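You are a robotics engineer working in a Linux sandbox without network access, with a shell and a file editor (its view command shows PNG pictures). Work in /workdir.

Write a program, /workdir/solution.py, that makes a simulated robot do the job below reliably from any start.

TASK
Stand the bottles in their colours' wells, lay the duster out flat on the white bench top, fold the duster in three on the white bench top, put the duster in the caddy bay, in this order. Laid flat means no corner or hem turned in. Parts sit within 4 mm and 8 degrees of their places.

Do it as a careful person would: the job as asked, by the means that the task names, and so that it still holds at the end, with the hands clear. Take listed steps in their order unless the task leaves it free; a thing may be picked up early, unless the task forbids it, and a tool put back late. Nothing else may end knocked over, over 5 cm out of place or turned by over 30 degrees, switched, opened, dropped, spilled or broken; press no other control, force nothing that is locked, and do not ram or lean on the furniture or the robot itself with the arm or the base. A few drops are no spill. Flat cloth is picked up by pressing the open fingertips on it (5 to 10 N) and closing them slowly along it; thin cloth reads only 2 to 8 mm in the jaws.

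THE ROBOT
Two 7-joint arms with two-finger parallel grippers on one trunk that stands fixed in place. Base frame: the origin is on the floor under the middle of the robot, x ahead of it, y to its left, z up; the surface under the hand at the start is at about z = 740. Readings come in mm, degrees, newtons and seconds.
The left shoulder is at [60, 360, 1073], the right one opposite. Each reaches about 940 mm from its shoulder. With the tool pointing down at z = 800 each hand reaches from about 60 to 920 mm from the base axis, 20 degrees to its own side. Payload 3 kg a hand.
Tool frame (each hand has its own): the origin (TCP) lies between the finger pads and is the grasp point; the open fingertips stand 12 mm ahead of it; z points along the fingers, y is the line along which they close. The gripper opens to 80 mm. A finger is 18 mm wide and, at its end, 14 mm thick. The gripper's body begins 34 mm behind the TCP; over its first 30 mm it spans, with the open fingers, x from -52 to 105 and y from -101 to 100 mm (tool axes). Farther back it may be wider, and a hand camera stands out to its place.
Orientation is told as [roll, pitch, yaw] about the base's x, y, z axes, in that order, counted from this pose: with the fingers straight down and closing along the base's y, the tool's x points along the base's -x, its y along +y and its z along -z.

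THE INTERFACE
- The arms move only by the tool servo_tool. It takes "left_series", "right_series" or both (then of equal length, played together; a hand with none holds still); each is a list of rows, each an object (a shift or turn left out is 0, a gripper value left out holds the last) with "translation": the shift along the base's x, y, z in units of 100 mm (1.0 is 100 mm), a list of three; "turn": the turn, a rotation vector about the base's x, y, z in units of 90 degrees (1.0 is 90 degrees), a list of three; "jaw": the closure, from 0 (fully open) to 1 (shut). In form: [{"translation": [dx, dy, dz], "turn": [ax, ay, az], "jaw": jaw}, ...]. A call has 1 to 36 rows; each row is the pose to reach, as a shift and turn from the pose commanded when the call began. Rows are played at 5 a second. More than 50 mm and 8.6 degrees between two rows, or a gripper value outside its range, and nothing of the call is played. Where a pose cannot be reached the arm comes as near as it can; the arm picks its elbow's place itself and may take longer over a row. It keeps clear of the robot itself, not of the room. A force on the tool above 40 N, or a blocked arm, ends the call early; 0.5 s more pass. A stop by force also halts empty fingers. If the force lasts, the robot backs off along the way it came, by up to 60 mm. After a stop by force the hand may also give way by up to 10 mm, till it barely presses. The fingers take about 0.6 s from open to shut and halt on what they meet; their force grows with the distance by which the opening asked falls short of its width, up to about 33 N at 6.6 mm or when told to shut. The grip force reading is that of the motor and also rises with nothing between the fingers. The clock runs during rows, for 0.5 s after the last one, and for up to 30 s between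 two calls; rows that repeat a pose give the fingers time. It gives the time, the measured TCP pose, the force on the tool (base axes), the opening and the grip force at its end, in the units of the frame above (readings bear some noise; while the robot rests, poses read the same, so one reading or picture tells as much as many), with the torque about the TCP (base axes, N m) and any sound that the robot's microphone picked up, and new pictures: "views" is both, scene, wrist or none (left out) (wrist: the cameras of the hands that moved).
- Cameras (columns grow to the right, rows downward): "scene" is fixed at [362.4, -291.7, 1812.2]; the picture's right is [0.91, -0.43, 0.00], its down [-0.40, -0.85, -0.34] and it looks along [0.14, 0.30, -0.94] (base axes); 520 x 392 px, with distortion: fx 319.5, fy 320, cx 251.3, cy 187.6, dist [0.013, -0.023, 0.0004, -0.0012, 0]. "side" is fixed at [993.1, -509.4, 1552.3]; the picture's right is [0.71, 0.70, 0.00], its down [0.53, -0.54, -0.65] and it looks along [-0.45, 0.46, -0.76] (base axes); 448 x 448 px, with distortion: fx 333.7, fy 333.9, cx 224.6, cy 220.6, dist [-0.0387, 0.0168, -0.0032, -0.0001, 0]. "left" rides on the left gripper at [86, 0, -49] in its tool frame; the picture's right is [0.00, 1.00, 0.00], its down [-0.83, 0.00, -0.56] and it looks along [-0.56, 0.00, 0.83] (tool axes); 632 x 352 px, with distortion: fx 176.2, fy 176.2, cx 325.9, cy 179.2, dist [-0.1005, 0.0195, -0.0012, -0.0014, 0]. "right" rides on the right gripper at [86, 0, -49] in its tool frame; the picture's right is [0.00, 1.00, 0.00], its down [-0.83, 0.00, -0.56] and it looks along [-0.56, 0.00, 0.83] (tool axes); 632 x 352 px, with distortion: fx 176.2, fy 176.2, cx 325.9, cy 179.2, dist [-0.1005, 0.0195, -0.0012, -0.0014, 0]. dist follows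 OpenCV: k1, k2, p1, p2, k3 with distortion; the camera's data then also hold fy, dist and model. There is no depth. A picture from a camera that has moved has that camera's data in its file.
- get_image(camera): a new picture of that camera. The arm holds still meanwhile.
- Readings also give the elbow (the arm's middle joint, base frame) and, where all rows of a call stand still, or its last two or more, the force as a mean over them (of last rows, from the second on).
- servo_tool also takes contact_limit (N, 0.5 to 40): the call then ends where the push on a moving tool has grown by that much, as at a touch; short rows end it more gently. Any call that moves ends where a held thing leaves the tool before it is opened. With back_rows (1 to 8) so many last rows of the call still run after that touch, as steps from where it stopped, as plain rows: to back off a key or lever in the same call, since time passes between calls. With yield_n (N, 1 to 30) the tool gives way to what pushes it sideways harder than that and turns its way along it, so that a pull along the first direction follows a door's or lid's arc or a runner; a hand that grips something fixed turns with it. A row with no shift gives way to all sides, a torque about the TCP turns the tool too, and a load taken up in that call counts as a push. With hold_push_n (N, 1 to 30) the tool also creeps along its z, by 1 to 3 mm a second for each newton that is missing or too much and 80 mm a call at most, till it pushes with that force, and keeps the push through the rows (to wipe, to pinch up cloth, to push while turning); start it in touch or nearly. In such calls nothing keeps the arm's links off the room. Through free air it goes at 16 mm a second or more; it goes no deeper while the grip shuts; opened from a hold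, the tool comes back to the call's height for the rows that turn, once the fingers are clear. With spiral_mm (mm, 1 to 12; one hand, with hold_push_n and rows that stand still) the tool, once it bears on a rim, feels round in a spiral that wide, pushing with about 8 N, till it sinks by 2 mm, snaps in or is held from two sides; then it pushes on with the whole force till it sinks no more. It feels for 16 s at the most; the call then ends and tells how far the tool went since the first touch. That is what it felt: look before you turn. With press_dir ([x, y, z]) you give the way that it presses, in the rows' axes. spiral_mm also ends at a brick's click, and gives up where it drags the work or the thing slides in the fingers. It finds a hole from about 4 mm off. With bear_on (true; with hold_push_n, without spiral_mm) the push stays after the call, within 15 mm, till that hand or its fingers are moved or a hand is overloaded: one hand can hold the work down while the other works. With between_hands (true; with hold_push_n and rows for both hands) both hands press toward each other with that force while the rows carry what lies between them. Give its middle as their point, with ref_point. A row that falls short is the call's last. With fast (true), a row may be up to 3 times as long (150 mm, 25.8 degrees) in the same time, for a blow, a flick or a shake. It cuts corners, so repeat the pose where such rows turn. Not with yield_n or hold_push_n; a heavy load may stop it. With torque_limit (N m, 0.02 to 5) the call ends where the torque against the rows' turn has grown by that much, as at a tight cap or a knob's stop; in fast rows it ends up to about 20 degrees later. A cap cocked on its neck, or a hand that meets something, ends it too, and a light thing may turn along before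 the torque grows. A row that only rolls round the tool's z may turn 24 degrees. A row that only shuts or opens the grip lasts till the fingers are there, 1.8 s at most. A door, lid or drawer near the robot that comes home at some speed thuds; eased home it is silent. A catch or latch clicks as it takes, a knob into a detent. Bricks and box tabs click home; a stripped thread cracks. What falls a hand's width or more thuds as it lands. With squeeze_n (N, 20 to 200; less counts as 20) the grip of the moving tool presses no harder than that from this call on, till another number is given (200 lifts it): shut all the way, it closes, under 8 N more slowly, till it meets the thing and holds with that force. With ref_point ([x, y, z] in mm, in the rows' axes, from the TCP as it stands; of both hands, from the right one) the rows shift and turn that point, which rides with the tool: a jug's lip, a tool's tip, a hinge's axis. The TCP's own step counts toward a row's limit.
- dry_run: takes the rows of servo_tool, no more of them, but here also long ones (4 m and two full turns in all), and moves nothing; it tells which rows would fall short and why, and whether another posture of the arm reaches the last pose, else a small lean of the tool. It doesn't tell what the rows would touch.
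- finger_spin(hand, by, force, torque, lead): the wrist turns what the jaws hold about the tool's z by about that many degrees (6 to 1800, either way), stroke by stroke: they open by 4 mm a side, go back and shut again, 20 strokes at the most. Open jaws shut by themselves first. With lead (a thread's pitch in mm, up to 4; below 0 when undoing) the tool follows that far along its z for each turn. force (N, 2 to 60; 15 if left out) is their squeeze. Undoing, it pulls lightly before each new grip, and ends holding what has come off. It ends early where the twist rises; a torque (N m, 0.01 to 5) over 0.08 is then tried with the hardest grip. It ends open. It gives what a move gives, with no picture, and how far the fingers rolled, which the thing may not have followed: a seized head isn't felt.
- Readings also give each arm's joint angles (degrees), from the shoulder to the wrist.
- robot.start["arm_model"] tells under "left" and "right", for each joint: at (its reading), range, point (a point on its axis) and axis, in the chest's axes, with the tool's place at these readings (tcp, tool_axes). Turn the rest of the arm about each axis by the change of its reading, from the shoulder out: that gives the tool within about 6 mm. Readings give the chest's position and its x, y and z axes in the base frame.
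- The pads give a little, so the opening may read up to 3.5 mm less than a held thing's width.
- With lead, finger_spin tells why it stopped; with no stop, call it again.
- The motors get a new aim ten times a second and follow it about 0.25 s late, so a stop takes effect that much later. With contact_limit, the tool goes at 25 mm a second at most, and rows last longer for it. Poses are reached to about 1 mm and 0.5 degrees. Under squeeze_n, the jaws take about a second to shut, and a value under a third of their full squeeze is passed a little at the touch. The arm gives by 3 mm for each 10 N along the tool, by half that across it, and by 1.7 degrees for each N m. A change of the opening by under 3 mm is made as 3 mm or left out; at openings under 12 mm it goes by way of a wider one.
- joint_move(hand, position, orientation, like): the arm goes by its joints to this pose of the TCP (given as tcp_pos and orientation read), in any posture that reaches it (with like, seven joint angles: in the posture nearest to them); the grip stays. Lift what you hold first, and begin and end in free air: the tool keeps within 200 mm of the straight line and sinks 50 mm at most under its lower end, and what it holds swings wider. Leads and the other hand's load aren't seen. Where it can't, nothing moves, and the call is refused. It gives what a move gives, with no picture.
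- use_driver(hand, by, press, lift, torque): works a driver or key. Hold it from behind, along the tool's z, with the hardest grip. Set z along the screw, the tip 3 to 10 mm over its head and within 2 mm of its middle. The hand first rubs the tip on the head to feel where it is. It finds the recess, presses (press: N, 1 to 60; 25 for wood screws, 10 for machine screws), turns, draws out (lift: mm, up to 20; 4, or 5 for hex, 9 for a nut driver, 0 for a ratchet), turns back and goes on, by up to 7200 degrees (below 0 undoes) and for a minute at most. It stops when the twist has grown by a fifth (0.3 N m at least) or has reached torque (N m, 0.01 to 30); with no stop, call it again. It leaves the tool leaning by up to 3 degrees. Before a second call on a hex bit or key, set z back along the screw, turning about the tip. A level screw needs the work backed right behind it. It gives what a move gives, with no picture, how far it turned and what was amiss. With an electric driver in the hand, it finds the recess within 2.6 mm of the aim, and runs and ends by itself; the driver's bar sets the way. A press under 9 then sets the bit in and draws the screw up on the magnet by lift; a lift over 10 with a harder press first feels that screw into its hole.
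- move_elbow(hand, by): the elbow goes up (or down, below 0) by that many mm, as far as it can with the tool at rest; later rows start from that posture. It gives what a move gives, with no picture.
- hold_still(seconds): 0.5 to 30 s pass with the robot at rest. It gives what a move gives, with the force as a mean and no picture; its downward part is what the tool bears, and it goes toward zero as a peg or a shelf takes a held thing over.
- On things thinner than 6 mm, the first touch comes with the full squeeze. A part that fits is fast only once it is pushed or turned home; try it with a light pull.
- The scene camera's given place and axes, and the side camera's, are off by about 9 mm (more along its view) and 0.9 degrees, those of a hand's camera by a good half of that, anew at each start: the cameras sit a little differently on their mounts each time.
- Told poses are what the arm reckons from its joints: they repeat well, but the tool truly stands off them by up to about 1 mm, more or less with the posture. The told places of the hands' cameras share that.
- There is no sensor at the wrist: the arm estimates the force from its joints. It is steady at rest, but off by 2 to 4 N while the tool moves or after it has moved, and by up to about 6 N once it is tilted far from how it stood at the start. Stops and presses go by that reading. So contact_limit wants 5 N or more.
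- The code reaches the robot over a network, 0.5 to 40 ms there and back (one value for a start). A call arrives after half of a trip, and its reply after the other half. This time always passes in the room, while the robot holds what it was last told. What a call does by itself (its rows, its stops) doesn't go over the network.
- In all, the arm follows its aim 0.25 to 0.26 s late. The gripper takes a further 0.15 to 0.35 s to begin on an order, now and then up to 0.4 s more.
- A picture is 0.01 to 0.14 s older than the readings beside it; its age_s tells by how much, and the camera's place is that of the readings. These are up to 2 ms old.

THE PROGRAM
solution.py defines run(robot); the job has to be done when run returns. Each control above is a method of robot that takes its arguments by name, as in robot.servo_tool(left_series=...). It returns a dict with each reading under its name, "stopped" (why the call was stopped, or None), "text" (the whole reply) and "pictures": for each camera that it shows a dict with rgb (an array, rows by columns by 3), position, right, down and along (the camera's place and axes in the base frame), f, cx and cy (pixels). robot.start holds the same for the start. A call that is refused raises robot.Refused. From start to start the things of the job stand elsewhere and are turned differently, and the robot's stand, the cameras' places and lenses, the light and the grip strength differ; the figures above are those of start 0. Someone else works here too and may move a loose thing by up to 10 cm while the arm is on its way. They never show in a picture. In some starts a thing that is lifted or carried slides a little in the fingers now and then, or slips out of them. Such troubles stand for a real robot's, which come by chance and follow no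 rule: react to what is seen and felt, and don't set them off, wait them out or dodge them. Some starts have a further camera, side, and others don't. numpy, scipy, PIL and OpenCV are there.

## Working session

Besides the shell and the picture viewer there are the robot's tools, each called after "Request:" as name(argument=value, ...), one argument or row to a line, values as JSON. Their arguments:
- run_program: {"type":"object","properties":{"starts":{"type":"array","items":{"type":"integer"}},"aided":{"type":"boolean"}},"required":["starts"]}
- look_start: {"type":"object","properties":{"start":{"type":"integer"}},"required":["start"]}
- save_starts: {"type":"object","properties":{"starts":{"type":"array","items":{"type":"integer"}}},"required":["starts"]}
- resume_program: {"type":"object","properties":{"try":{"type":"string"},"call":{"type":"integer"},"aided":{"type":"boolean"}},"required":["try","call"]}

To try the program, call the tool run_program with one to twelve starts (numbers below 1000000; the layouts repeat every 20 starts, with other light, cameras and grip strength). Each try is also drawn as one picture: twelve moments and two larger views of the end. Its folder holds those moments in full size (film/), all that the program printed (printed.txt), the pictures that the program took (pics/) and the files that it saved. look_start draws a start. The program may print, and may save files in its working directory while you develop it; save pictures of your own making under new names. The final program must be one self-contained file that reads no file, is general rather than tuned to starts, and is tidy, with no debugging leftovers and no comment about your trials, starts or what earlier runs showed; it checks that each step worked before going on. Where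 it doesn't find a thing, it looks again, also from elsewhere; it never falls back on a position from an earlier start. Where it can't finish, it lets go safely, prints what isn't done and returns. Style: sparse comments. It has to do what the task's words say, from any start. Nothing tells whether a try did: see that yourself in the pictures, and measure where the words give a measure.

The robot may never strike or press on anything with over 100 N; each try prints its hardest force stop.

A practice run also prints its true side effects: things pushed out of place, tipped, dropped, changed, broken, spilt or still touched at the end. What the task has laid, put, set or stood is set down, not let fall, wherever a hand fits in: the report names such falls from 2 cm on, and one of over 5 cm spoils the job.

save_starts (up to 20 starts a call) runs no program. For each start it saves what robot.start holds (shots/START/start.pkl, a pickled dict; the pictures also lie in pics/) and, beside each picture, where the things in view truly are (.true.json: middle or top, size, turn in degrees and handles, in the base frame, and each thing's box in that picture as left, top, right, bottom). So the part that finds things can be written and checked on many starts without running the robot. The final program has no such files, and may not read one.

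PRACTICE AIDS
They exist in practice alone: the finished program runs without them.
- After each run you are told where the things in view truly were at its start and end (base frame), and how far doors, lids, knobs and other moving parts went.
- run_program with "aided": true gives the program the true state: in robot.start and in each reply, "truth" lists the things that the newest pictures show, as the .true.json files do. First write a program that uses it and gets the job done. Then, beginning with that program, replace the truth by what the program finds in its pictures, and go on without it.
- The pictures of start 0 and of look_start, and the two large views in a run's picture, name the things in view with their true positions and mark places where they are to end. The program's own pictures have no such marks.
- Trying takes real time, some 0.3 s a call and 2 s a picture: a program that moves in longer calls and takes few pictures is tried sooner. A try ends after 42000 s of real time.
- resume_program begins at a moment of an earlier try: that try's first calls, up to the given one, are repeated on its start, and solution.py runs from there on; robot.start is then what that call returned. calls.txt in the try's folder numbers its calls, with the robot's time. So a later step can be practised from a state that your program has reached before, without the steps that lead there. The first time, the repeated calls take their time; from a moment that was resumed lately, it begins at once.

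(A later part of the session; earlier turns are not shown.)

```bash
cd /workdir && cat src/f_duster.py
```

```text
class DusterWork:
    """Lays the duster out by two corners, folds its near and far thirds in, and lays the strip in the bay."""

    # A pinch's way in each fold: its share of the duster's depth, height and lean; it opens at the third point.
    FOLDS = (((0.1, 60, 0), (0.27, 72, 20), (0.445, 55, 35), (0.62, 60, 35), (0.62, 90, 0)),
             ((0.1, 60, 0), (0.29, 75, 20), (0.485, 57, 35), (0.66, 62, 35), (0.66, 90, 0)))

    def __init__(self, arms, bench):
        self.arms, self.bench = arms, bench
        self.near = WORKSPACE.xy[bench.cloth].mean(0) if bench.cloth.any() else self.spot()
        self.duster = self.span = self.depth = None

    def run(self):
        for _ in range(5):
            self.lay_flat()
            with contextlib.suppress(Retry):
                for step in (self.fold, self.fold, self.stow):
                    self.repeat(step)
                return
        raise Failed('the duster did not stay folded')

    def repeat(self, step):
        """Tries a step again for as long as a miss leaves the duster folded as it was."""
        thirds = self.thirds()
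        for missed in range(4):
            try:
                return step(missed)
            except Retry:
                self.let_go()
            self.look()
            if self.thirds() != thirds:
                break
        raise Retry

    def thirds(self):
        """How many thirds of its depth the duster covers; None if it is no such oblong."""
        duster = self.duster
        for thirds in (1, 2, 3):
            width, length = sorted((self.span, thirds * self.depth / 3))
            if (-15 < duster.width - width < 30 and -25 < duster.length - length < 40
                    and duster.area > 0.8 * duster.length * duster.width):
                return thirds
        return None

    def spot(self):
        """The middle of the place where the duster is laid out."""
        edge = self.bench.edge
        row = np.array([(np.clip(480, edge + 175, edge + 215), y) for y in range(-200, 201, 10)])
        cramped = np.maximum(285 - self.bench.caddy.distance(row), 0)
        return row[(20 * cramped + np.abs(row[:, 1])).argmin()]

    def look(self):
        arms, bench = self.arms, self.bench
        for shift in (0, 0, 60, -50, 0):
            hand, side = ('right', 1) if np.linalg.norm(self.near - SHOULDER['right']) < 700 else ('left', -1)
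            arms.park(OTHER[hand], *[hand] * arms.twisted(hand))
            way = [arms.raised(hand, max(arms.pose(hand)[2], HOVER_Z)), pose(self.near + (0, 55 * side), 965, 90 * side, 20)]
            try:
                self.duster = Duster(bench.look({hand: way}, opening=80), self.near, bench.caddy)
            except Retry:
                bench.survey(shift)
                self.near = WORKSPACE.xy[bench.cloth].mean(0) if bench.cloth.any() else self.near
                continue
            off, self.near = np.linalg.norm(self.duster.middle - self.near), self.duster.middle
            if off < 35:
                return self.duster
        raise Failed('the duster was not found')

    def grips(self, a, b, inset):
        """For each hand, its end of this side, the way along it and the pose there; None if they can't take it."""
        duster = self.duster
        for ends in sorted(itertools.permutations(((a, 1), (b, -1))), key=lambda ends: -duster.outline[ends[0][0], 1]):
            holds = [duster.hold(index, way, inset) for index, way in ends]
            places = [pose(xy, BENCH + 14, wrist_yaw(hand, yaw)) for hand, (xy, yaw) in zip(HANDS, holds)]
            apart = (places[0] - places[1])[:2]
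            if (np.linalg.norm(apart) > 125 and apart[1] > -40 and all(map(self.has_room, places))
                    and self.arms.reaches({hand: [place + 140 * UP, place] for hand, place in zip(HANDS, places)})):
                return {hand: (*end, place) for hand, end, place in zip(HANDS, ends, places)}
        return None

    def has_room(self, place):
        body = place[:2] + [(x, y, 0) for x in (-30, 105) for y in (-100, 0, 100)] @ tool_axes(place).T[:, :2]
        return place[0] > self.bench.edge + 25 and self.bench.caddy.distance(body).min() > 5

    def take(self, grips, inset):
        views = self.bench.look({hand: [place + 140 * UP, place + 70 * UP] for hand, (_, _, place) in grips.items()},
                                opening=PINCH)
        places = {}
        for view, (hand, (index, way, place)) in zip(views, grips.items()):
            close = Duster([view], place[:2], self.bench.caddy)
            gaps = np.linalg.norm(close.outline[close.corners] - self.duster.outline[index], axis=1)
            if not len(gaps) or gaps.min() > 35:
                raise Retry
            xy = close.hold(close.corners[gaps.argmin()], way, inset)[0] if gaps.min() < 8 else place
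            places[hand] = pose(xy, *place[2:])
        self.pinch(places)
        return places

    def press(self, places, push, opening=None):
        arms = self.arms
        ways = {hand: [place + 45 * UP, place + 8 * UP] for hand, place in places.items()}
        if not arms.move(ways, step=(30, 8), opening=opening):
            raise Retry
        for _ in range(4):
            arms.stay(places, 6, hold_push_n=push)
            if all(arms.force(hand)[2] > push - 2 for hand in places):
                break

    def pinch(self, places):
        self.press(places, 8)
        self.arms.stay(places, opening=0, squeeze_n=40)
        self.carry({hand: self.arms.pose(hand) + 12 * UP for hand in places}, step=6)

    def carry(self, ways, **options):
        if not self.arms.move(ways, **options) or not all(map(self.holds, ways)):
            raise Retry

    def holds(self, hand):
        return 1.2 < self.arms.width(hand) < 25

    def release(self, hands, opening=40):
        self.arms.stay(hands, opening=opening)
        self.arms.move({hand: self.arms.pose(hand) + 60 * UP for hand in hands}, step=12)

    def let_go(self):
        """Lays down what is still held, over the bench, and lifts the hands off it."""
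        arms, spot, ways = self.arms, self.spot(), {}
        for hand in filter(self.holds, HANDS):
            here = arms.pose(hand)
            xy = np.clip(here[:2], spot - (0, 130), spot + (0, 130)) if here[2] > BENCH + 120 else here
            ways[hand] = [pose(xy, z, here[3]) for z in (here[2], min(here[2], BENCH + 30))]
        if ways:
            arms.move(ways, step=15)
        if low := [hand for hand in HANDS if hand in ways or arms.pose(hand)[2] < BENCH + 120]:
            self.release(low)

    def spread(self, grips, inset, overturn):
        """Lifts the duster by the ends of one side, draws that taut and trails it down onto the bench."""
        arms, spot, sense = self.arms, self.spot(), grips['left' if overturn else 'right'][1]

        def apart():
            return np.linalg.norm((arms.pose('left') - arms.pose('right'))[:3])

        def abreast(span, *points):
            return {hand: [pose(spot + (sense * x, side * span / 2), BENCH + z, -90 * side) for x, z in points]
                    for hand, side in zip(HANDS, (1, -1))}

        self.take(grips, inset)
        top = (-180, 280)
        self.carry({hand: arms.pose(hand) + 50 * UP for hand in HANDS}, step=20)
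        self.near = spot
        self.carry(abreast(apart() - 3, top), step=25, rest=2)
        taut = not arms.move(abreast(DUSTER_LENGTH - 32, top), step=1.5, contact_limit=5)
        self.carry(abreast(apart() - 5 * taut, top, (65, 55), (105, 32)), step=(5, 18, 12))
        self.release(HANDS, PINCH)

    def drag(self, ends, inset):
        """Draws the duster by one of these corners toward where that would lie when laid out; tells whether it could."""
        arms, duster, spot = self.arms, self.duster, self.spot()
        for index, way in sorted(ends, key=lambda end: duster.outline[end[0]] @ (duster.middle - spot - (60, 0))):
            xy, yaw = duster.hold(index, way, inset)
            outward = unit(xy - duster.middle)
            target = spot + np.clip(170 * outward, -115, 115)
            for hand in nearest_hands(xy):
                arms.park(OTHER[hand])
                for turn in sorted((wrist_yaw(hand, yaw), wrist_yaw(hand, yaw + 180)), key=abs):
                    place, goal = pose(xy, BENCH + 14, turn), pose(target, BENCH + 30, turn)
                    if self.has_room(place) and arms.reaches({hand: [place + 140 * UP, place, goal]}):
                        arms.move({hand: place + 140 * UP}, opening=PINCH)
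                        self.pinch({hand: place})
                        self.carry({hand: goal}, step=15)
                        self.release([hand], PINCH)
                        self.near = target - 110 * outward
                        return True
        return False

    def fetch(self):
        """Lifts the duster by any free part of it, also out of the bay, and trails it down in the open."""
        arms, caddy, spot, xy = self.arms, self.bench.caddy, self.spot(), self.duster.grid.xy
        in_bay = (BAY_HALF - np.abs(caddy.local(xy) - (0, BAY_ROW))).min(-1)
        room = np.min([ndimage.distance_transform_edt(self.duster.mask), xy[..., 0] - self.bench.edge - 25,
                       np.maximum(in_bay - 35, caddy.distance(xy) - 45)], 0)
        xy = xy.reshape(-1, 2)[np.where(self.duster.mask, room, -np.inf).argmax()]
        hand = nearest_hands(xy)[0]
        place = pose(xy, self.bench.floor(xy) + 19, heading(-caddy.axes[1]) if caddy.distance(xy) < 120 else 0)
        arms.park(OTHER[hand])
        arms.move({hand: place + 200 * UP}, opening=44)
        self.pinch({hand: place})
        self.near = spot
        way = [pose(spot + (x, 0), BENCH + z, place[3]) for x, z in ((-80, 280), (-80, 200), (80, 35))]
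        self.carry({hand: [place + 260 * UP, *way]}, step=20)
        self.release([hand])

    def smooth(self):
        """Strokes each diagonal out to its length with the fingertips and wipes on over its corners."""
        arms = self.arms
        tips = np.array([self.duster.corner(index, skip=15)[0] for index in self.duster.corners])
        for pair in sorted((tips[::2], tips[1::2]), key=lambda pair: -np.linalg.norm(pair[0] - pair[1])):
            ends = pair[np.argsort(-pair[:, 1])]
            stroke = np.clip((np.hypot(DUSTER_LENGTH, DUSTER_WIDTH) - np.linalg.norm(ends[0] - ends[1])) / 2 + 3, 0, 25)
            outward = {hand: pose(unit(a - b), 0) for hand, a, b in zip(HANDS, ends, ends[::-1])}
            places = {hand: pose(tip, BENCH + 14, wrist_yaw(hand, heading(-outward[hand]))) - 45 * outward[hand]
                      for hand, tip in zip(HANDS, ends)}
            arms.move({hand: place + 90 * UP for hand, place in places.items()}, opening=0)
            self.press(places, 4)
            if stroke > 2:
                arms.move({hand: arms.pose(hand) + stroke * outward[hand] for hand in HANDS}, step=2, hold_push_n=4)
            arms.move({hand: [arms.pose(hand) + run * outward[hand] + rise * UP for run, rise in ((0, 3), (55, 3), (55, 90))]
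                       for hand in HANDS}, step=(1.5, 5, 25))

    def in_place(self):
        duster = self.duster
        return (len(duster.corners) == 4 and duster.openness() > 0.6 and np.abs(duster.long_axis).min() < 0.3
                and np.abs(duster.middle - self.spot()).max() < 70 and duster.outline[:, 0].min() > self.bench.edge + 15
                and self.bench.caddy.distance(duster.outline).min() > 108)

    def lay_flat(self):
        smoothed = doubted = missed = plain = 0
        dragged = False
        for _ in range(30):
            duster = self.look()
            creased = sum(map(len, duster.creases()))
            try:
                if self.in_place() and duster.openness() > (0.93 if creased else 0.85):
                    open_enough = duster.openness() > (1.2, 0.97, 0.96, 0.93)[smoothed]
                    if open_enough and creased <= 40 * doubted and (smoothed == 3 or not duster.blunt_corners()):
                        crosswise = abs(duster.long_axis[1]) > 0.7
                        self.span, self.depth = (DUSTER_LENGTH, DUSTER_WIDTH)[::1 if crosswise else -1]
                        return
                    if smoothed < (1 if creased else 3):
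                        smoothed += 1
                        self.smooth()
                        continue
                    doubted += open_enough
                smoothed, inset, sides = 0, (8 if duster.openness() < 0.8 else 3) + 3 * (missed % 4), duster.sides()
                for score, a, b in sides[:6]:
                    if (dragged or self.in_place() or score > sides[0][0] - 0.3) and (grips := self.grips(a, b, inset)):
                        overturn = duster.turned_under(a, b) or plain > 2
                        self.spread(grips, inset, overturn)
                        dragged, plain = False, 0 if overturn else plain + 1
                        break
                else:
                    if dragged or not sides or not self.drag(zip(sides[0][1:], (1, -1)), inset):
                        self.fetch()
                    dragged = not dragged
                missed = 0
            except Retry:
                missed += 1
                self.let_go()
        raise Failed('the duster could not be laid flat')

    def fold(self, missed):
        duster, thirds, inset = self.duster, self.thirds(), 3 + missed
        stage, heading_in = 3 - thirds, 1 if thirds == 3 else -1
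        a, b = (duster.corners[(duster.outline[duster.corners] @ (heading_in, side * heading_in)).argmin()] for side in (-1, 1))
        inward, grips = across(unit(duster.outline[b] - duster.outline[a])), self.grips(a, b, inset)
        if not grips:
            raise Retry
        ways = {hand: [pose(place[:2] + (share * self.depth - 2 * missed) * inward, BENCH + z, place[3], 0, -grips[hand][1] * lean)
                       for share, z, lean in self.FOLDS[stage]] for hand, place in self.take(grips, inset).items()}
        self.carry({hand: way[:3] for hand, way in ways.items()}, step=9)
        self.arms.stay(HANDS, opening=50)
        self.arms.move({hand: way[3:] for hand, way in ways.items()}, step=8)
        self.near = self.near + inward * self.depth / 6
        flap = self.look().flap(inward)
        print('flap', flap, end=' ')
        if self.thirds() != thirds - 1 or flap < 0.22 * self.depth:
            raise Retry

    def look_into_bay(self):
        arms, caddy = self.arms, self.bench.caddy
        arms.move({'right': arms.raised('right', 990)})
        views = [self.bench.look({'right': pose(caddy.place(local), 990, 0, pitch)}, opening=80)[0]
                 for local, pitch in (((-20, 110), 10), ((140, 10), 30))]
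        caddy.follow(views)
        return views

    def stow(self, missed):
        arms, caddy, hand = self.arms, self.bench.caddy, 'right'
        self.look_into_bay()
        duster = self.look()
        if caddy.distance(duster.outline).min() < 35:
            raise Retry
        along = duster.long_axis * np.sign(duster.long_axis[1])
        place = pose(duster.middle - (self.span / 2 - 14 - 4 * missed) * along, BENCH + 19, heading(along) - 90)
        arms.move({hand: place + 140 * UP}, opening=50)
        self.pinch({hand: place})
        yaw, end = heading(-caddy.axes[1]), 30 - self.span / 2
        way = [pose(caddy.place((x, BAY_ROW + 5)), BENCH + z, yaw) for x, z in ((120, 330), (120, 280), (end + 28, 60), (end, 32))]
        self.carry({hand: [pose(duster.middle, BENCH + 330, place[3]), way[0]]}, step=20, rest=3)
        self.near = caddy.place((0, BAY_ROW))
        self.carry({hand: way[1:]}, step=12)
        self.release([hand])
        self.centre()

    def centre(self):
        """Slides the folded duster to the middle of the bay under the fingertips."""
        arms, caddy, hand = self.arms, self.bench.caddy, 'right'
        for nudges in itertools.count():
            duster = self.duster = Duster(self.look_into_bay(), self.near, caddy, CADDY_FLOOR + 10)
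            t = G['spy'].T.get('duster', (0, {'centre': [0, 0]}))[1]; print('BAY', (caddy.local(duster.middle) - (0, BAY_ROW)).round(), (caddy.local(t['centre']) - (0, BAY_ROW)).round(), f'{duster.length:.0f}x{duster.width:.0f} a{heading(duster.long_axis):.0f}', t.get('lies_open'), end='; ')
            if self.thirds() != 1 or (np.abs(caddy.local(duster.outline) - (0, BAY_ROW)) > BAY_HALF + 8).any():
                raise Retry
            shift = caddy.place((0, BAY_ROW)) - duster.middle
            turn = (heading(caddy.axes[0]) - heading(duster.long_axis) + 90) % 180 - 90
            if nudges == 3 or (np.linalg.norm(shift) < 3 and abs(turn) < 4):
                return
            place = pose(duster.middle, CADDY_FLOOR + 23 - nudges, heading(-caddy.axes[1]) - turn / 2, -10)
            arms.move({hand: [place + 200 * UP, place + 30 * UP]}, opening=80)
            arms.move({hand: place}, step=4, contact_limit=8)
            arms.move({hand: arms.pose(hand) + pose(shift, 0, turn)}, step=2, turn=1.5, rest=1)
            arms.move({hand: arms.pose(hand) + 60 * UP}, step=12)
```

```bash
cd /workdir && cat src/c_cloth.py src/debug.py src/run_all.py src/exp.py src/run_x.py build.sh lg.sh
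```

```text
def cloth_mask(views, grid, caddy, z=BENCH + 4):
    """The largest red patch on the bench or in the bay on which the views agree."""
    layers = np.array([view.sample(view.colour('red'), at_height(grid.xy, z)) for view in views])
    seen = np.isfinite(layers).any(0)
    red = seen & (np.nan_to_num(layers, nan=1).min(0) > 0.5)
    red &= (caddy.distance(grid.xy) > 200) | (caddy.local(grid.xy)[..., 1] > BAY_ROW - BAY_HALF[1])
    labels, count = ndimage.label(ndimage.binary_opening(red))
    sizes = np.bincount(labels.ravel())[1:] * grid.cell ** 2
    if not count or sizes.max() < 3500:
        return np.zeros_like(red)
    return ndimage.binary_fill_holes(labels == 1 + sizes.argmax())


def without_notches(mask, span):
    closed = mask.astype(np.uint8)
    for angle in range(0, 180, 9):
        stroke = np.zeros((span + 1,) * 2, np.uint8)
        cv2.line(stroke, *(np.round(span / 2 * (1 + side * toward(angle))).astype(int) for side in (-1, 1)), 1)
        closed |= cv2.morphologyEx(mask.astype(np.uint8), cv2.MORPH_CLOSE, stroke | stroke[::-1, ::-1])
    return closed


class Duster:
    """The duster's outline (anticlockwise, a point every millimetre), how much like a hem it is, and its corners."""

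    def __init__(self, views, near, caddy, z=BENCH + 3):
        grid = Grid(near - 330, near + 330, 1.0)
        mask = cloth_mask(views, grid, caddy, z)
        if not mask.any():
            raise Retry
        contour = max(cv2.findContours(without_notches(mask, 38), cv2.RETR_EXTERNAL, cv2.CHAIN_APPROX_NONE)[0], key=len)
        rim = ndimage.gaussian_filter1d(grid.low + contour[:, 0, ::-1], 2, axis=0, mode='wrap')
        run = np.cumsum(np.linalg.norm(rim - np.roll(rim, 1, 0), axis=1))
        self.outline = np.stack([np.interp(np.arange(run[-1]), run, axis, period=run[-1]) for axis in rim.T], 1)
        self.polygon = self.outline.astype(np.float32)
        self.area = cv2.contourArea(self.polygon)

        middle, size, turn = cv2.minAreaRect(self.polygon)
        self.middle, (self.width, self.length) = np.array(middle), sorted(size)
        self.long_axis = toward(turn + 90 * (size[1] > size[0]))

        hue = known_mean([view.sample((view.hue + 180) % 360 + view.hidden, at_height(grid.xy, z)) for view in views])
        self.grid, self.mask = grid, mask
        self.hem_map = ramp(np.nan_to_num(hue - np.median(hue[mask])), 1.5, 3.5) * mask
        self.inward = across((np.roll(self.outline, -3, 0) - np.roll(self.outline, 3, 0)).T).T / 6
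        band = self.outline + 2.5 * self.inward
        shown = np.flatnonzero(grid.read(mask, band))
        self.hem = np.interp(np.arange(len(band)), shown, grid.read(self.hem_map, band[shown]), period=len(band))

        ahead = heading((np.roll(self.outline, -20, 0) - self.outline).T)
        bend = (ahead - np.roll(ahead, 20) + 180) % 360 - 180
        self.corners = np.flatnonzero((bend == ndimage.maximum_filter1d(bend, 51, mode='wrap')) & (bend > 35))

    def part(self, start, length):
        return (start + np.arange(0, length, np.sign(length))) % len(self.outline)

    def depth(self, xy):
        return cv2.pointPolygonTest(self.polygon, (float(xy[0]), float(xy[1])), True)

    def corner(self, index, way=1, skip=5):
        """A corner's tip, the way along the side that leaves it anticlockwise (1) or clockwise (-1), and inward."""
        lines = []
        for sense in (way, -way):
            points = self.outline[self.part(index + skip * sense, 28 * sense)]
            lines.append((points.mean(0), unit(points[14:].mean(0) - points[:14].mean(0))))
        along = lines[0][1]
        normals = np.array([across(direction) for _, direction in lines])
        offsets = [(point - self.outline[index]) @ normal for (point, _), normal in zip(lines, normals)]
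        tip = self.outline[index] + np.linalg.solve(normals.T @ normals + 0.05 * np.eye(2), offsets @ normals)
        return tip, along, way * across(along)

    def blunt_corners(self):
        return [index for index in self.corners if self.depth(self.corner(index, skip=24)[0]) < -8]

    def hold(self, index, way, inset):
        """Where, and at which yaw, both fingertips stand on the cloth beside a corner, closing across its side."""
        tip, along, inward = self.corner(index, way)
        places = [tip + run * along + (inset + PINCH / 2) * inward for run in range(max(15, 2 * inset), 50, 3)]
        return next((xy for xy in places if self.depth(xy + (PINCH / 2 + 7) * inward) > 9), places[-1]), heading(along)

    def sides(self):
        """Pairs of corners, with a score for being the two ends of one hem, the best first."""
        found = []
        for a, b in itertools.permutations(self.corners, 2):
            length, chord = (b - a) % len(self.outline), np.linalg.norm(self.outline[b] - self.outline[a])
            if 90 < chord < 1.1 * DUSTER_LENGTH and length < len(self.outline) / 2:
                ends = sum(self.hem[self.part(k + 4 * way, 30 * way)].mean() for k in (a, b) for way in (1, -1))
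                misfit = max(DUSTER_WIDTH - chord, 0) / 200 + max(length - DUSTER_LENGTH, 0) / 40
                found.append((4 * self.hem[self.part(a, length)].mean() + ends - misfit, a, b))
        return sorted(found, reverse=True)

    def openness(self):
        return self.area / (DUSTER_LENGTH * DUSTER_WIDTH)

    def creases(self):
        """The stretches of the outline that are a fold rather than hem."""
        labels, count = ndimage.label(ndimage.uniform_filter1d(self.hem, 8, mode='wrap') < 0.3)
        cut_off = [self.part(index - 20, 40) for index in self.blunt_corners()]
        stretches = (np.flatnonzero(labels == k + 1) for k in range(count))
        return [stretch for stretch in stretches if len(stretch) > 28 or np.isin(stretch, cut_off).any()]

    def turned_under(self, a, b):
        """Whether the folds away from this side mostly have their flap, with its hem, hidden underneath."""
        rays = self.outline + np.arange(7, 80)[:, None, None] * self.inward
        inner = ndimage.distance_transform_edt(self.mask) > 8
        on_top = self.grid.read(blur(self.hem_map, 1.5) * inner, rays).max(0) > 0.6
        free = self.part(b, (a - b) % len(self.outline))
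        return sum(np.isin(stretch, free).sum() * np.sign(0.5 - on_top[stretch].mean()) for stretch in self.creases()) > 0

    def flap(self, direction):
        """How far the top layer reaches in this direction from its fold to its hem."""
        rays = self.outline[self.inward @ direction > 0.9] + np.arange(8, 130)[:, None, None] * direction
        ended = (self.grid.read(blur(self.hem_map, 1.5), rays) > 0.5) | ~self.grid.read(self.mask, rays)
        return 8 + np.median(np.cumprod(~ended, 0).sum(0))


import time, pickle, traceback, sys
np.set_printoptions(precision=1, suppress=True, linewidth=190)
LOG = open('log.txt', 'w')
def log(*a): print(*a, file=LOG, flush=True)
def fmt(x):
    if isinstance(x, Bottle): return f'<{x.colour} {x.cap} ax{(x.axis*57.3)[:2]} q={x.quality:.2f}>'
    if isinstance(x, np.ndarray): return str(x).replace('\n', '') if x.size < 40 else f'arr{x.shape}'
    if isinstance(x, (list, tuple)): return '[' + ','.join(fmt(y) for y in x[:9]) + ']'
    if isinstance(x, dict): return '{' + ','.join(f'{k}:{fmt(v)}' for k, v in x.items()) + '}'
    if isinstance(x, (float, np.floating)): return f'{x:.2f}'
    if isinstance(x, View): return 'V%s' % getattr(x, 'n', '')
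    if hasattr(x, 'dbg'): return x.dbg()
    return str(x)[:40]
DEPTH = [0]; G = {}
def trace(cls, name, pre=True):
    f = getattr(cls, name) if cls else globals()[name]
    def w(*a, **k):
        args = fmt(a[1:] if cls else a)
        if pre: log('  ' * DEPTH[0] + f'{name}{args}')
        DEPTH[0] += 1
        try: r = f(*a, **k)
        except (Retry, Failed) as e:
            if not hasattr(e, 'seen'):
                e.seen = 1; tb = traceback.extract_tb(e.__traceback__)[-1]; m = f'!! {type(e).__name__} {e} in {tb.name}:{tb.lineno} call {G["n"]}'; log(m); print(m)
            raise
        finally: DEPTH[0] -= 1
        if r is not None or not pre: log('  ' * DEPTH[0] + f'{name}{"" if pre else args} -> {fmt(r)}')
        return r
    if cls: setattr(cls, name, w)
    else: globals()[name] = w
class Spy:
    def __init__(s, robot): s.r = robot; s.start = robot.start; s.Refused = robot.Refused; G['n'] = G.get('n0', 0); G['spy'] = s; s.T = {}
    def __getattr__(s, name):
        def call(**k):
            r = getattr(s.r, name)(**k); G['n'] += 1
            if name == 'dry_run': log('  ' * DEPTH[0] + f'#{G["n"]} dry', {a: str(b)[:200] for a, b in r.items() if 'short' in a}); return r
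            t = '  ' * DEPTH[0] + f'#{G["n"]} t={r.get("time")} '
            for h in HANDS:
                if h + '_series' in k: t += f'{h[0]}{len(k[h+"_series"])} {np.array(r[h+"_tcp_pos"])}{np.array(r[h+"_orientation"])[::-1].round()} F{np.array(r[h+"_contact_force"]).round()} w={r[h+"_gripper_width"]} q3={r[h+"_joint angles"][2]:.0f} '
            extra = {a: str(b)[:150] for a, b in r.items() if a not in s.start and a not in ('text', 'stopped', 'truth', 'pictures') and 'mean' not in a and 'allow' not in a}
            log(t, (r['stopped'] or '')[:110], extra or '')
            if r['stopped'] and 'left the tool' in r['stopped']: print(t.strip(), 'SLIP')
            if r.get('pictures'):
                for th in r.get('truth', []):
                    key = th.get('own_corners') or [th.get('centre'), th.get('tilt')]
                    if s.T.get(th['name'], (None,))[0] != key and 'centre' in th: log('  ' * DEPTH[0] + '   TRUE', th['name'], th['centre'], th.get('tilt', ''), th.get('own_corners', ''), th.get('lies_open', ''), th.get('top_z', ''))
                    s.T[th['name']] = (key, th)
            return r
        return call
_view = Bench.view
def view(self, hand):
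    v = _view(self, hand); v.n = f'{G["n"]}{hand[0]}'
    pickle.dump(({**v.picture, 'rgb': cv2.imencode('.png', v.picture['rgb'][..., ::-1])[1]}, v.hand_pose, self.arms.width(hand), self.mounts[hand], {k: t[1] for k, t in G['spy'].T.items()}), open(f'v{G["n"]:03d}{hand[0]}.pkl', 'wb'))
    return v
Bench.view = view
def save_state(bench, name='state.pkl'):
    pickle.dump(dict(mounts=bench.mounts, edge=bench.edge, leaflet=bench.leaflet, caddy=bench.caddy.__dict__, n=G['n']), open(name, 'wb'))
for n in ('advance', 'pick', 'carry', 'in_hand', 'set_down', 'insert', 'stand_up', 'let_go', 'relay', 'make_room', 'lay_at', 'can_swing'): trace(BottleWork, n)
for n in ('survey', 'route', 'free_spot'): trace(Bench, n)
for n in ('fit_well', 'find_bottle', 'find_leaflet', 'find_edge', 'fit_mount'): trace(None, n, False)
trace(Caddy, 'follow')
def _dbg(s): return f'<D mid{s.middle} {s.length:.0f}x{s.width:.0f} ax{heading(s.long_axis):.0f} open={s.openness():.3f} nc={len(s.corners)} hem={s.hem.mean():.2f}>'
Duster.dbg = _dbg
for n in [n for n, f in vars(DusterWork).items() if callable(f) and n not in ('__init__', 'carry', 'spot', 'run', 'holds', 'has_room', 'press', 'release')]: trace(DusterWork, n)
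_look = DusterWork.look
def look(self, *a, **k):
    d = _look(self, *a, **k); t = G['spy'].T.get('duster', (0, {}))[1]
    print(f'L{G["n"]} {d.length:.0f}x{d.width:.0f} o={d.openness():.2f}/{t.get("lies_open")} c{len(d.corners)} k{sum(map(len, d.creases()))} b{len(d.blunt_corners())} z{t.get("top_z", 740) - 740:.0f}', end='; ')
    G.setdefault('looks', []).append((G['n'], d.middle)); pickle.dump(G['looks'], open('looks.pkl', 'wb'))
    return d
DusterWork.look = look
def _say(name, f):
    g = getattr(DusterWork, name)
    def w(self, *a, **k):
        print(f(*a), end=' '); return g(self, *a, **k)
    setattr(DusterWork, name, w)
_say('spread', lambda *a: 'FLIP' if a[-1] else 'SAME'); _say('drag', lambda *a: 'DRAG'); _say('smooth', lambda *a: 'SMOOTH'); _say('fold', lambda *a: 'FOLD'); _say('fetch', lambda *a: 'FETCH'); _say('stow', lambda *a: 'STOW')
def run(robot):
    t0 = time.time()
    arms = Arms(Spy(robot)); bench = Bench(arms)
    try:
        bench.explore(); save_state(bench)
        work = BottleWork(arms, bench); work.run()
        arms.park(*HANDS); save_state(bench)
        print('seated', sum(work.seated(c) for c in HUES), 'calls', G['n'], end='; ')
        if all(map(work.seated, HUES)): DusterWork(arms, bench).run()
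        arms.park(*HANDS)
    except (Failed, Retry) as e: print('failed', e)
    print('real', round(time.time() - t0))
def resume(robot, run):
    S = pickle.load(open(f'/workdir/runs/{run}/state.pkl', 'rb'))
    arms = Arms(Spy(robot)); bench = Bench(arms)
    bench.mounts, bench.edge, bench.leaflet = S['mounts'], S['edge'], S['leaflet']
    bench.caddy = Caddy.__new__(Caddy); bench.caddy.__dict__ = S['caddy']
    bench.bottles = {c: Bottle(c, at_height(bench.caddy.well(c), CADDY_FLOOR + CAP_HEIGHT)) for c in HUES}
    bench.cloth = np.linalg.norm(WORKSPACE.xy - (bench.edge + 195, 30), axis=-1) < 100
    return arms, bench, DusterWork(arms, bench)
def dus(arms, tag='', cam='scene'):
    r = arms.robot.get_image(camera=cam)
    for t in r['truth']:
        if t['name'] == 'duster':
            print(tag, np.array(t['own_corners']).astype(int).tolist(), t['lies_open'], t['top_z']); return np.array(t['own_corners'])
def run(robot):
    arms, bench, d = resume(robot, '030_start57'); hand = 'right'
    dus(arms, 'pressed', 'right')
    arms.move({hand: arms.pose(hand) + pose((5.9, -5.9), 0, 2)}, step=2, turn=1.5, rest=1)
    dus(arms, 'slid', 'right')
    for k in (12, 24, 24, 50):
        arms.move({hand: arms.pose(hand) + k * UP}, step=12)
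        dus(arms, 'up', 'right')
#!/bin/bash
cd /workdir; cat src/[a-z]_*.py > solution.py
for f in "$@"; do cat src/$f.py >> solution.py; done
python -m pyflakes solution.py 2>/dev/null | head; python -c "import ast;ast.parse(open('solution.py').read())"; wc -l solution.py
#!/bin/bash
# lg.sh run from to
awk "/^ *#$2 /,/^ *#$3 /" runs/$1/log.txt | grep -e '#' -e 'TRUE duster' -e '!!' $4 | grep -v -e dry -e None | sed 's/^ *//; s/  */ /g; s/g=[0-9.]*//g; s/\[ /[/g; s/\. / /g; s/\.\]/]/g; s/\.0,/,/g; s/\.0\]/]/g; s/-0\b/0/g' | cut -c1-200
```

```bash
cd /workdir && cat src/d_bench.py src/e_bottles.py
```

```text
class Bench:
    """What has been seen of the bench and the things on it, and the ways between them."""

    SURVEY = (((400, 400, 15), (420, -400, 15)), ((470, 170, 20), (470, -130, 20)),
              ((560, 150, -5), (560, -150, -5)), ((640, 330, 25), (620, -330, 25)))

    def __init__(self, arms):
        self.arms = arms
        self.mounts = {hand: np.zeros(6) for hand in HANDS}
        self.edge = self.caddy = self.leaflet = self.cloth = None
        self.bottles = {}

    def view(self, hand):
        picture = self.arms.now.get('pictures', {}).get(hand)
        if picture is None:
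            picture = self.arms.robot.get_image(camera=hand)['pictures'][hand]
        return View(picture, self.arms.pose(hand), self.arms.width(hand), self.mounts[hand])

    def look(self, ways, **options):
        self.arms.move(ways, rest=2, views='wrist', **options)
        return [self.view(hand) for hand in ways]

    def sweep(self, shift=0):
        arms = self.arms
        arms.move({hand: arms.raised(hand, TRAVEL_Z) for hand in HANDS})
        return [view for stations in self.SURVEY for view in self.look(
            {hand: pose((x + shift, y), TRAVEL_Z, 0, pitch) for hand, (x, y, pitch) in zip(HANDS, stations)}, opening=80)]

    def explore(self):
        """Calibrates the hand cameras on their finger pads and on the wells, and finds everything."""
        for shift in (0, 60, -50):
            views, pads = self.sweep(shift), {}
            for k, hand in enumerate(HANDS):
                pads[hand] = find_pads(views[k::2])
                if pads[hand] is not None:
                    self.mounts[hand] = least_squares(lambda m: mount_error(views[k], pads[hand], m), np.zeros(6)).x
                views[k::2] = [View(view.picture, view.hand_pose, 80, self.mounts[hand]) for view in views[k::2]]
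            wells, self.edge = find_wells(views[1::2]), find_edge(views)
            if not any(found is None for found in (wells, self.edge, *pads.values())):
                break
        else:
            raise Failed('the caddy or the edge of the bench was not found')
        row = np.mean(list(wells.values()), 0)
        close = [self.look({'right': pose(row + offset, HOVER_Z, yaw, pitch)})[0]
                 for offset, yaw, pitch in (((0, 40), 75, 10), ((0, -40), -75, 10), ((50, 0), 0, 25))]
        self.mounts['right'], wells = fit_mount(close, pads['right'], self.mounts['right'], wells)
        self.caddy = Caddy(wells, views[1::2])
        self.take_stock(views)

    def take_stock(self, views):
        self.leaflet = find_leaflet(views, self.edge, self.caddy)
        self.bottles = {colour: find_bottle(views, colour) for colour in HUES}
        self.cloth = cloth_mask(views, WORKSPACE, self.caddy, BENCH + 10)
        if self.bottles['red']:
            self.cloth &= self.bottles['red'].distance(WORKSPACE.xy) > 8

    def survey(self, shift=0):
        views = self.sweep(shift)
        self.caddy.follow(views[1::2])
        self.take_stock(views)

    def obstacles(self, lift=0, without=None):
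        """For each cell, how far it is from whatever stands higher than lift."""
        grid = WORKSPACE
        blocked = self.cloth.astype(np.uint8) * (lift < 60)
        blocked[-1] = 1
        if self.leaflet is not None:
            beside = unit(self.leaflet[3] - self.leaflet[0]) * np.array([[-25], [-130], [130], [25]])
            cv2.fillConvexPoly(blocked, ((self.leaflet + beside - grid.low) / grid.cell)[:, ::-1].astype(np.int32), 1)
        distances = [grid.cell * (ndimage.distance_transform_edt(blocked == 0) - ndimage.distance_transform_edt(blocked))]
        if lift < 60:
            distances.append(self.caddy.distance(grid.xy))
        distances += [bottle.distance(grid.xy) for bottle in self.bottles.values()
                      if bottle and bottle.colour != without and bottle.cap[2] + 30 > BENCH + lift]
        return np.min(distances, 0)

    def clearance(self, lift=0, without=None):
        return np.minimum(self.obstacles(lift, without), WORKSPACE.xy[..., 0] - self.edge)

    def floor(self, xy):
        return CADDY_FLOOR if self.caddy.distance(xy) == 0 else BENCH

    def free_spot(self, near, room, hands, without=None, reach=740):
        grid = WORKSPACE
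        cost = np.linalg.norm(grid.xy - near, axis=-1) + 20 * np.maximum(room - self.clearance(0, without), 0)
        for hand in hands:
            radius = np.linalg.norm(grid.xy - SHOULDER[hand], axis=-1)
            cost[(radius < 320) | (radius > reach)] = np.inf
        return grid.xy.reshape(-1, 2)[cost.argmin()]

    def route(self, hand, start, goal, clearance):
        """Waypoints of a short way on which a carried bottle touches nothing, or None."""
        grid = WORKSPACE
        nodes = grid.xy[::10, ::10].reshape(-1, 2)
        radius = np.linalg.norm(nodes - SHOULDER[hand], axis=1)
        nodes = np.vstack([start, goal, nodes[(radius > 300) & (radius < 770) & (grid.read(clearance, nodes) > 32)]])
        lengths = np.linalg.norm(nodes[:, None] - nodes, axis=-1)
        first, second = np.nonzero(lengths < 260)
        room = grid.read(clearance, np.linspace(nodes[first], nodes[second], 30))
        costs = np.zeros_like(lengths)
        costs[first, second] = 15 + lengths[first, second] * (1 + (np.maximum(55 - room, 0) / 8) ** 3).mean(0)
        came_from = dijkstra(costs, indices=1, return_predecessors=True)[1]
        chain = [0]
        while came_from[chain[-1]] >= 0:
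            chain.append(came_from[chain[-1]])
        way = nodes[chain]
        trace = np.linspace(way[:-1], way[1:], 60)
        needed = np.minimum(31, grid.read(clearance, start) - 5 + 0.2 * np.linalg.norm(trace - start, axis=-1))
        return way if len(way) > 1 and (grid.read(clearance, trace) >= needed).all() else None


class BottleWork:
    """Takes the bottles by their caps and stands them in their wells."""

    def __init__(self, arms, bench):
        self.arms, self.bench = arms, bench

    def seated(self, colour):
        bottle = self.bench.bottles[colour]
        return bool(bottle and bottle.upright() and bottle.at(0)[2] < CADDY_FLOOR + 12
                    and np.linalg.norm(bottle.at(40)[:2] - self.bench.caddy.well(colour)) < 14)

    def run(self):
        bench, tries = self.bench, dict.fromkeys(HUES, 0)
        while waiting := [colour for colour in HUES if not self.seated(colour) and tries[colour] < 15]:
            seen = [bench.bottles[colour] for colour in waiting if bench.bottles[colour]]
            if len(seen) < len(waiting):
                lost = next(colour for colour in waiting if not bench.bottles[colour])
                tries[lost] += 5
                bench.survey(60 if tries[lost] % 2 else -50)
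                continue
            bottle = min(seen, key=lambda b: (b.upright(), np.linalg.norm(b.cap[:2] - SHOULDER['right'])))
            tries[bottle.colour] += 1
            try:
                self.advance(bottle)
            except Retry:
                self.let_go()
                bench.survey()

    def advance(self, bottle):
        """Brings a bottle one step on: onto its foot, within the right hand's reach, or into its well."""
        arms, bench, colour = self.arms, self.bench, bottle.colour
        if not bottle.upright():
            return self.stand_up(bottle)
        well, yaw = bench.caddy.well(colour), self.free_yaw(bottle)
        if np.linalg.norm(bottle.cap[:2] - SHOULDER['right']) < 765:
            arms.park('left')
            for pitch in (0, 8, 16, -12, 24):
                over_well = [pose(well, z, 0, pitch) for z in (HOVER_Z + 20, CADDY_FLOOR + CAP_HEIGHT)]
                if arms.reaches({'right': self.approach('right', bottle.cap, yaw, pitch) + over_well}):
                    if self.pick('right', bottle, yaw, pitch):
                        self.insert(colour)
                    return None
        return self.relay(bottle, bench.free_spot(bottle.cap[:2], 75, HANDS, colour, reach=700))

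    def relay(self, bottle, spot):
        yaw = self.free_yaw(bottle)
        for hand in nearest_hands(bottle.cap):
            self.arms.park(OTHER[hand])
            for pitch in (0, -12, 12, -24, 24, -36):
                ends = [pose(xy, bottle.cap[2], yaw, pitch) for xy in (bottle.cap, spot)]
                if self.arms.reaches({hand: self.approach(hand, bottle.cap, yaw, pitch) + ends}):
                    if self.pick(hand, bottle, yaw, pitch):
                        self.set_down(hand, self.carry(hand, bottle.colour, spot, yaw))
                    return
        raise Retry

    def free_yaw(self, bottle):
        def room(yaw):
            fingers = bottle.cap[:2] + np.outer((-45, 45), toward(yaw + 90))
            return min([20] + [other.distance(fingers).min() for other in self.bench.bottles.values()
                               if other and other is not bottle])
        return max((0, 30, -30, 60, -60), key=room)

    def approach(self, hand, xy, yaw, pitch):
        """Waypoints to a place over the bottles; long ways lead past the leaflet on the robot's side."""
        here, goal = self.arms.pose(hand), pose(xy, HOVER_Z, yaw, pitch)
        way = [self.arms.raised(hand, max(here[2], HOVER_Z))]
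        if abs(goal[1] - here[1]) > 250:
            x = min(goal[0], self.bench.edge + 380)
            way.append(pose((x, goal[1] - 30 * np.sign(goal[1] - here[1])), HOVER_Z + 15, yaw, pitch))
        return way + [goal]

    def pick(self, hand, bottle, yaw, pitch):
        """Grips the cap; tells whether it did, or found that the bottle stands elsewhere by now."""
        arms, bench, colour = self.arms, self.bench, bottle.colour
        views = bench.look({hand: self.approach(hand, bottle.cap, yaw, pitch)}, opening=64)
        self.track(views)
        xy = bench.bottles[colour].cap[:2]
        seen = Bottle(colour, at_height(xy, bench.floor(xy) + CAP_HEIGHT)).fitted(views, STANDING)
        if seen.quality < 0.5:
            raise Retry
        bench.bottles[colour] = seen
        if np.linalg.norm(seen.cap[:2] - bottle.cap[:2]) > 12:
            return False
        grip = pose(seen.cap, seen.cap[2], yaw, pitch)
        arms.move({hand: grip + 43 * UP})
        if not arms.move({hand: grip}, step=5, contact_limit=8, rest=1, views='wrist'):
            raise Retry
        seen = seen.fitted([bench.view(hand)], STANDING)
        if seen.quality < 0.5 or np.linalg.norm(seen.cap - grip[:3]) > 12:
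            raise Retry
        if np.linalg.norm(seen.cap - arms.pose(hand)[:3]) > 1.5:
            arms.move({hand: pose(seen.cap, seen.cap[2], yaw, pitch)}, step=5)
        self.grip(hand, 27)
        return True

    def track(self, views):
        """Looks for the standing bottles that aren't in these views where they were."""
        for colour, bottle in self.bench.bottles.items():
            if bottle and bottle.upright() and not self.seated(colour):
                if bottle.fitted(views, STANDING, (1,)).quality < 0.5:
                    found = find_bottle(views, colour, Grid(bottle.cap[:2] - 150, bottle.cap[:2] + 150, 3.0))
                    if found and found.quality > 0.7:
                        self.bench.bottles[colour] = found

    def grip(self, hand, width):
        self.arms.stay([hand], opening=0, squeeze_n=200)
        if abs(self.arms.width(hand) - width) > 7:
            raise Retry

    def shift(self, hand, way, **options):
        if not self.arms.move({hand: way}, **options) or self.arms.width(hand) < 18:
            raise Retry

    def carry(self, hand, colour, goal, yaw):
        """Carries the held bottle as low as the things in its way allow; gives it as it then hangs."""
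        here = self.arms.pose(hand)
        for lift in (16, 72, 180):
            way = self.bench.route(hand, here[:2], goal, self.bench.clearance(lift, colour))
            if way is not None and (lift > 60 or self.bench.caddy.distance(here[:2]) > 0):
                break
        else:
            way = [here, goal]
        z = BENCH + CAP_HEIGHT + lift
        poses = [pose(here, z, *here[3:])] + [pose(xy, z, yaw, here[4]) for xy in way[1:]]
        self.shift(hand, poses, step=[20] + [32] * (len(way) - 1), rest=1, views='wrist')
        return self.in_hand(hand, colour)

    def in_hand(self, hand, colour):
        views, expected = [self.bench.view(hand)], Bottle(colour, self.arms.pose(hand)[:3])
        held = expected.fitted(views, (4, 4, 10, 10, 10), (5, 3, 2, 1))
        if held.quality < 0.5:
            raise Retry
        return held if held.lean() > 2 else expected.fitted(views, (3, 3, 8, 0, 0))

    def has_slid(self, hand, held):
        return held.lean() > 3 or (np.abs(held.cap - self.arms.pose(hand)[:3]) > (4, 4, 7)).any()

    def standing_pose(self, hand, held, foot):
        """The hand's pose in which the bottle that it holds stands upright on that foot."""
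        here = self.arms.pose(hand)
        righting = Rotation.align_vectors([(0, 0, 1)], [held.axis])[0]
        yaw, pitch, roll = (righting * Rotation.from_euler('ZYX', here[3:], degrees=True)).as_euler('ZYX', degrees=True)
        return np.r_[foot + righting.apply(here[:3] - held.at(0)), wrist_yaw(hand, yaw), pitch, roll]

    def set_down(self, hand, held):
        foot = at_height(held.cap, BENCH)
        goal = self.standing_pose(hand, held, foot)
        self.shift(hand, goal + 7 * UP, step=20)
        self.arms.move({hand: goal - 10 * UP}, step=1.5, contact_limit=5)
        self.release(hand)
        self.bench.bottles[held.colour] = Bottle(held.colour, foot + (0, 0, CAP_HEIGHT))

    def release(self, hand):
        arms = self.arms
        arms.stay([hand], opening=min(max(arms.width(hand) + 22, 54), 80))
        here = arms.pose(hand)
        back = here - np.r_[45 * tool_axes(here)[:, 2], 0, 0, 0]
        arms.move({hand: [back, pose(back, max(back[2], HOVER_Z + 10), *here[3:])]}, step=25, rest=1)

    def let_go(self):
        """Lowers whatever is held till it bears, and takes the hands off it."""
        arms = self.arms
        for hand in HANDS:
            if 8 < arms.width(hand) < 52:
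                arms.move({hand: arms.raised(hand, BENCH + 22)}, step=2.5, contact_limit=5)
            if arms.pose(hand)[2] < TRAVEL_Z - 20:
                self.release(hand)

    def insert(self, colour):
        arms, bench, caddy, hand = self.arms, self.bench, self.bench.caddy, 'right'
        beside = bench.free_spot(caddy.place((caddy.wells[colour][0], CADDY_HALF[1] + 55)), 50, [hand], colour)
        if caddy.distance(arms.pose(hand)) > caddy.distance(beside) + 20:
            held = self.carry(hand, colour, beside, 0)
            if self.has_slid(hand, held):
                return self.set_down(hand, held)
        for _ in range(3):
            held = self.carry(hand, colour, caddy.place(caddy.wells[colour] + (0, 85)), 0)
            views = [bench.view(hand)]
            well = fit_well(views, colour, caddy.well(colour))
            if well is None:
                caddy.follow(views)
                continue
            caddy.middle = caddy.middle + well - caddy.well(colour)
            goal, depth = self.standing_pose(hand, held, at_height(well, CADDY_FLOOR)), CADDY_TOP - CADDY_FLOOR
            over = goal + (depth + 14) * UP
            self.shift(hand, [pose(held.cap, *over[2:]), over, over - 7 * UP], step=30)
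            arms.move({hand: [goal + rise * UP for rise in (depth + 3, depth - 8, 10, -9)]},
                      step=(4, 2, 5, 1.6), contact_limit=7)
            if arms.width(hand) < 18:
                raise Retry
            if arms.pose(hand)[2] < goal[2] + 9:
                self.release(hand)
                standing = Bottle(colour, at_height(well, CADDY_FLOOR + CAP_HEIGHT))
                bench.bottles[colour] = standing.fitted([bench.view(hand)], (3, 3, 0, 0, 0))
                if bench.bottles[colour].quality < 0.35:
                    raise Retry
                return None
            self.shift(hand, over, step=15)
        self.set_down(hand, self.carry(hand, colour, beside, 0))
        raise Retry

    def stand_up(self, bottle):
        """Swings a fallen bottle up by its cap; where there is no room for that, it is laid elsewhere first."""
        arms, bench = self.arms, self.bench
        hand = nearest_hands(bottle.at(70))[0]
        arms.park(OTHER[hand])
        views = [bench.look({hand: self.approach(hand, bottle.at(70)[:2] + (0, side), 0, 10)}, opening=76)[0]
                 for side in (-50, 50)]
        bottle = bench.bottles[bottle.colour] = bottle.fitted(views, LYING)
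        if bottle.quality < 0.4:
            raise Retry
        if bottle.upright():
            return
        if not self.can_swing(hand, bottle):
            self.make_room(hand, bottle)
            return
        over, near, grip, *arc = self.swing(hand, bottle)
        bottle = bottle.fitted(bench.look({hand: [over, near]}, opening=64), (20, 20, 0, 20, 0))
        over, near, grip, *arc = self.swing(hand, bottle)
        if bottle.quality < 0.5 or not arms.move({hand: [near, grip]}, step=5, contact_limit=10):
            raise Retry
        self.grip(hand, 27)
        self.shift(hand, arc, step=20, rest=1, views='wrist')
        self.set_down(hand, self.in_hand(hand, bottle.colour))

    @staticmethod
    def swing(hand, bottle):
        yaw, along = wrist_yaw(hand, heading(bottle.axis)), unit(bottle.axis[:2])
        length = CAP_HEIGHT + 4
        way = [pose(bottle.at(length), z, yaw, 35) for z in (HOVER_Z, BENCH + 80, BENCH + BOTTLE_RADIUS + 1)]
        for angle in range(0, 91, 15):
            cos, sin = toward(angle)
            way.append(pose(bottle.at(0)[:2] + along * length * cos,
                            BENCH + 12 + length * sin + BOTTLE_RADIUS * cos, yaw, 35 - angle))
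        return way

    def swing_room(self, colour, feet, along):
        """The room that is left round bottle and hand in a swing from each of these feet."""
        rooms = [feet[..., 0] + min(150 * along[0], 0) - self.bench.edge - 40]
        for lift, needs in ((0, {0: 40, 80: 70, 170: 95}), (70, {-90: 80, 0: 105, 100: 105, 260: 50})):
            free = self.bench.obstacles(lift, colour)
            rooms += [WORKSPACE.read(free, feet + height * along) - need for height, need in needs.items()]
        return np.min(rooms, 0)

    def can_swing(self, hand, bottle):
        return (max(bottle.at(0)[2], bottle.cap[2]) < BENCH + 33
                and self.swing_room(bottle.colour, bottle.at(0)[:2], unit(bottle.axis[:2])) > 0
                and self.arms.reaches({hand: self.swing(hand, bottle)}))

    def open_places(self, hand, bottle):
        """Places where the bottle could be swung up, the best first."""
        feet, places = WORKSPACE.xy.reshape(-1, 2), []
        for along in toward(np.arange(-120, 121, 30)).T:
            radius = np.linalg.norm(feet + 70 * along - SHOULDER[hand], axis=1)
            cost = (np.abs(radius - 500) + 0.3 * np.linalg.norm(feet - bottle.at(0)[:2], axis=1)
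                    + 30 * np.maximum(25 - self.swing_room(bottle.colour, feet, along), 0))
            cap = at_height(feet[cost.argmin()] + CAP_HEIGHT * along, BENCH + BOTTLE_RADIUS)
            places.append((cost.min(), Bottle(bottle.colour, cap, (*along, 0))))
        return (place for _, place in sorted(places, key=lambda entry: entry[0]) if self.can_swing(hand, place))

    def make_room(self, hand, bottle):
        """Lays a fallen bottle in the open, or else takes a bottle that hinders this out of the way."""
        bench, middle = self.bench, bottle.at(70)[:2]
        standing = [other for other in bench.bottles.values() if other and other.upright()]
        crowding = [other for other in standing if other.distance(middle) < 108]
        if not crowding and any(self.lay_at(hand, bottle, place) for place in self.open_places(hand, bottle)):
            return
        other = next(iter(crowding + [other for other in standing if not self.seated(other.colour)]), None)
        if other is None:
            raise Retry
        if self.seated(other.colour) or bench.caddy.distance(middle) < 30:
            self.relay(other, bench.free_spot((bench.edge + 340, 150), 70, HANDS, other.colour))
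        else:
            self.advance(other)

    def lay_at(self, hand, bottle, place):
        """Takes a fallen bottle by its middle to another place; tells whether the arm could reach both."""
        arms, middle = self.arms, bottle.at(70)
        free, rise = self.bench.obstacles(70, bottle.colour), np.degrees(np.arcsin(bottle.axis[2]))
        for sign in sorted((1, -1), key=lambda sign: -WORKSPACE.read(free, bottle.at(70 - 110 * sign)[:2])):
            grip = pose(middle, middle[2] + 4, wrist_yaw(hand, heading(sign * bottle.axis)), -sign * rise / 2)
            goal = pose(place.at(70), place.cap[2] + 4, wrist_yaw(hand, heading(sign * place.axis)), sign * rise / 2)
            over, beyond = (pose(end, HOVER_Z + 10, *end[3:]) for end in (grip, goal))
            if arms.reaches({hand: [over, grip, over, beyond, goal]}):
                arms.move({hand: over}, opening=76)
                arms.move({hand: grip}, step=5, contact_limit=10)
                if arms.pose(hand)[2] > grip[2] + 8:
                    raise Retry
                self.grip(hand, 2 * BOTTLE_RADIUS)
                self.shift(hand, [over, beyond, goal + 30 * UP], step=30)
                arms.move({hand: goal - 8 * UP}, step=2, contact_limit=6)
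                self.release(hand)
                self.bench.bottles[bottle.colour] = place
                return True
        return False
```

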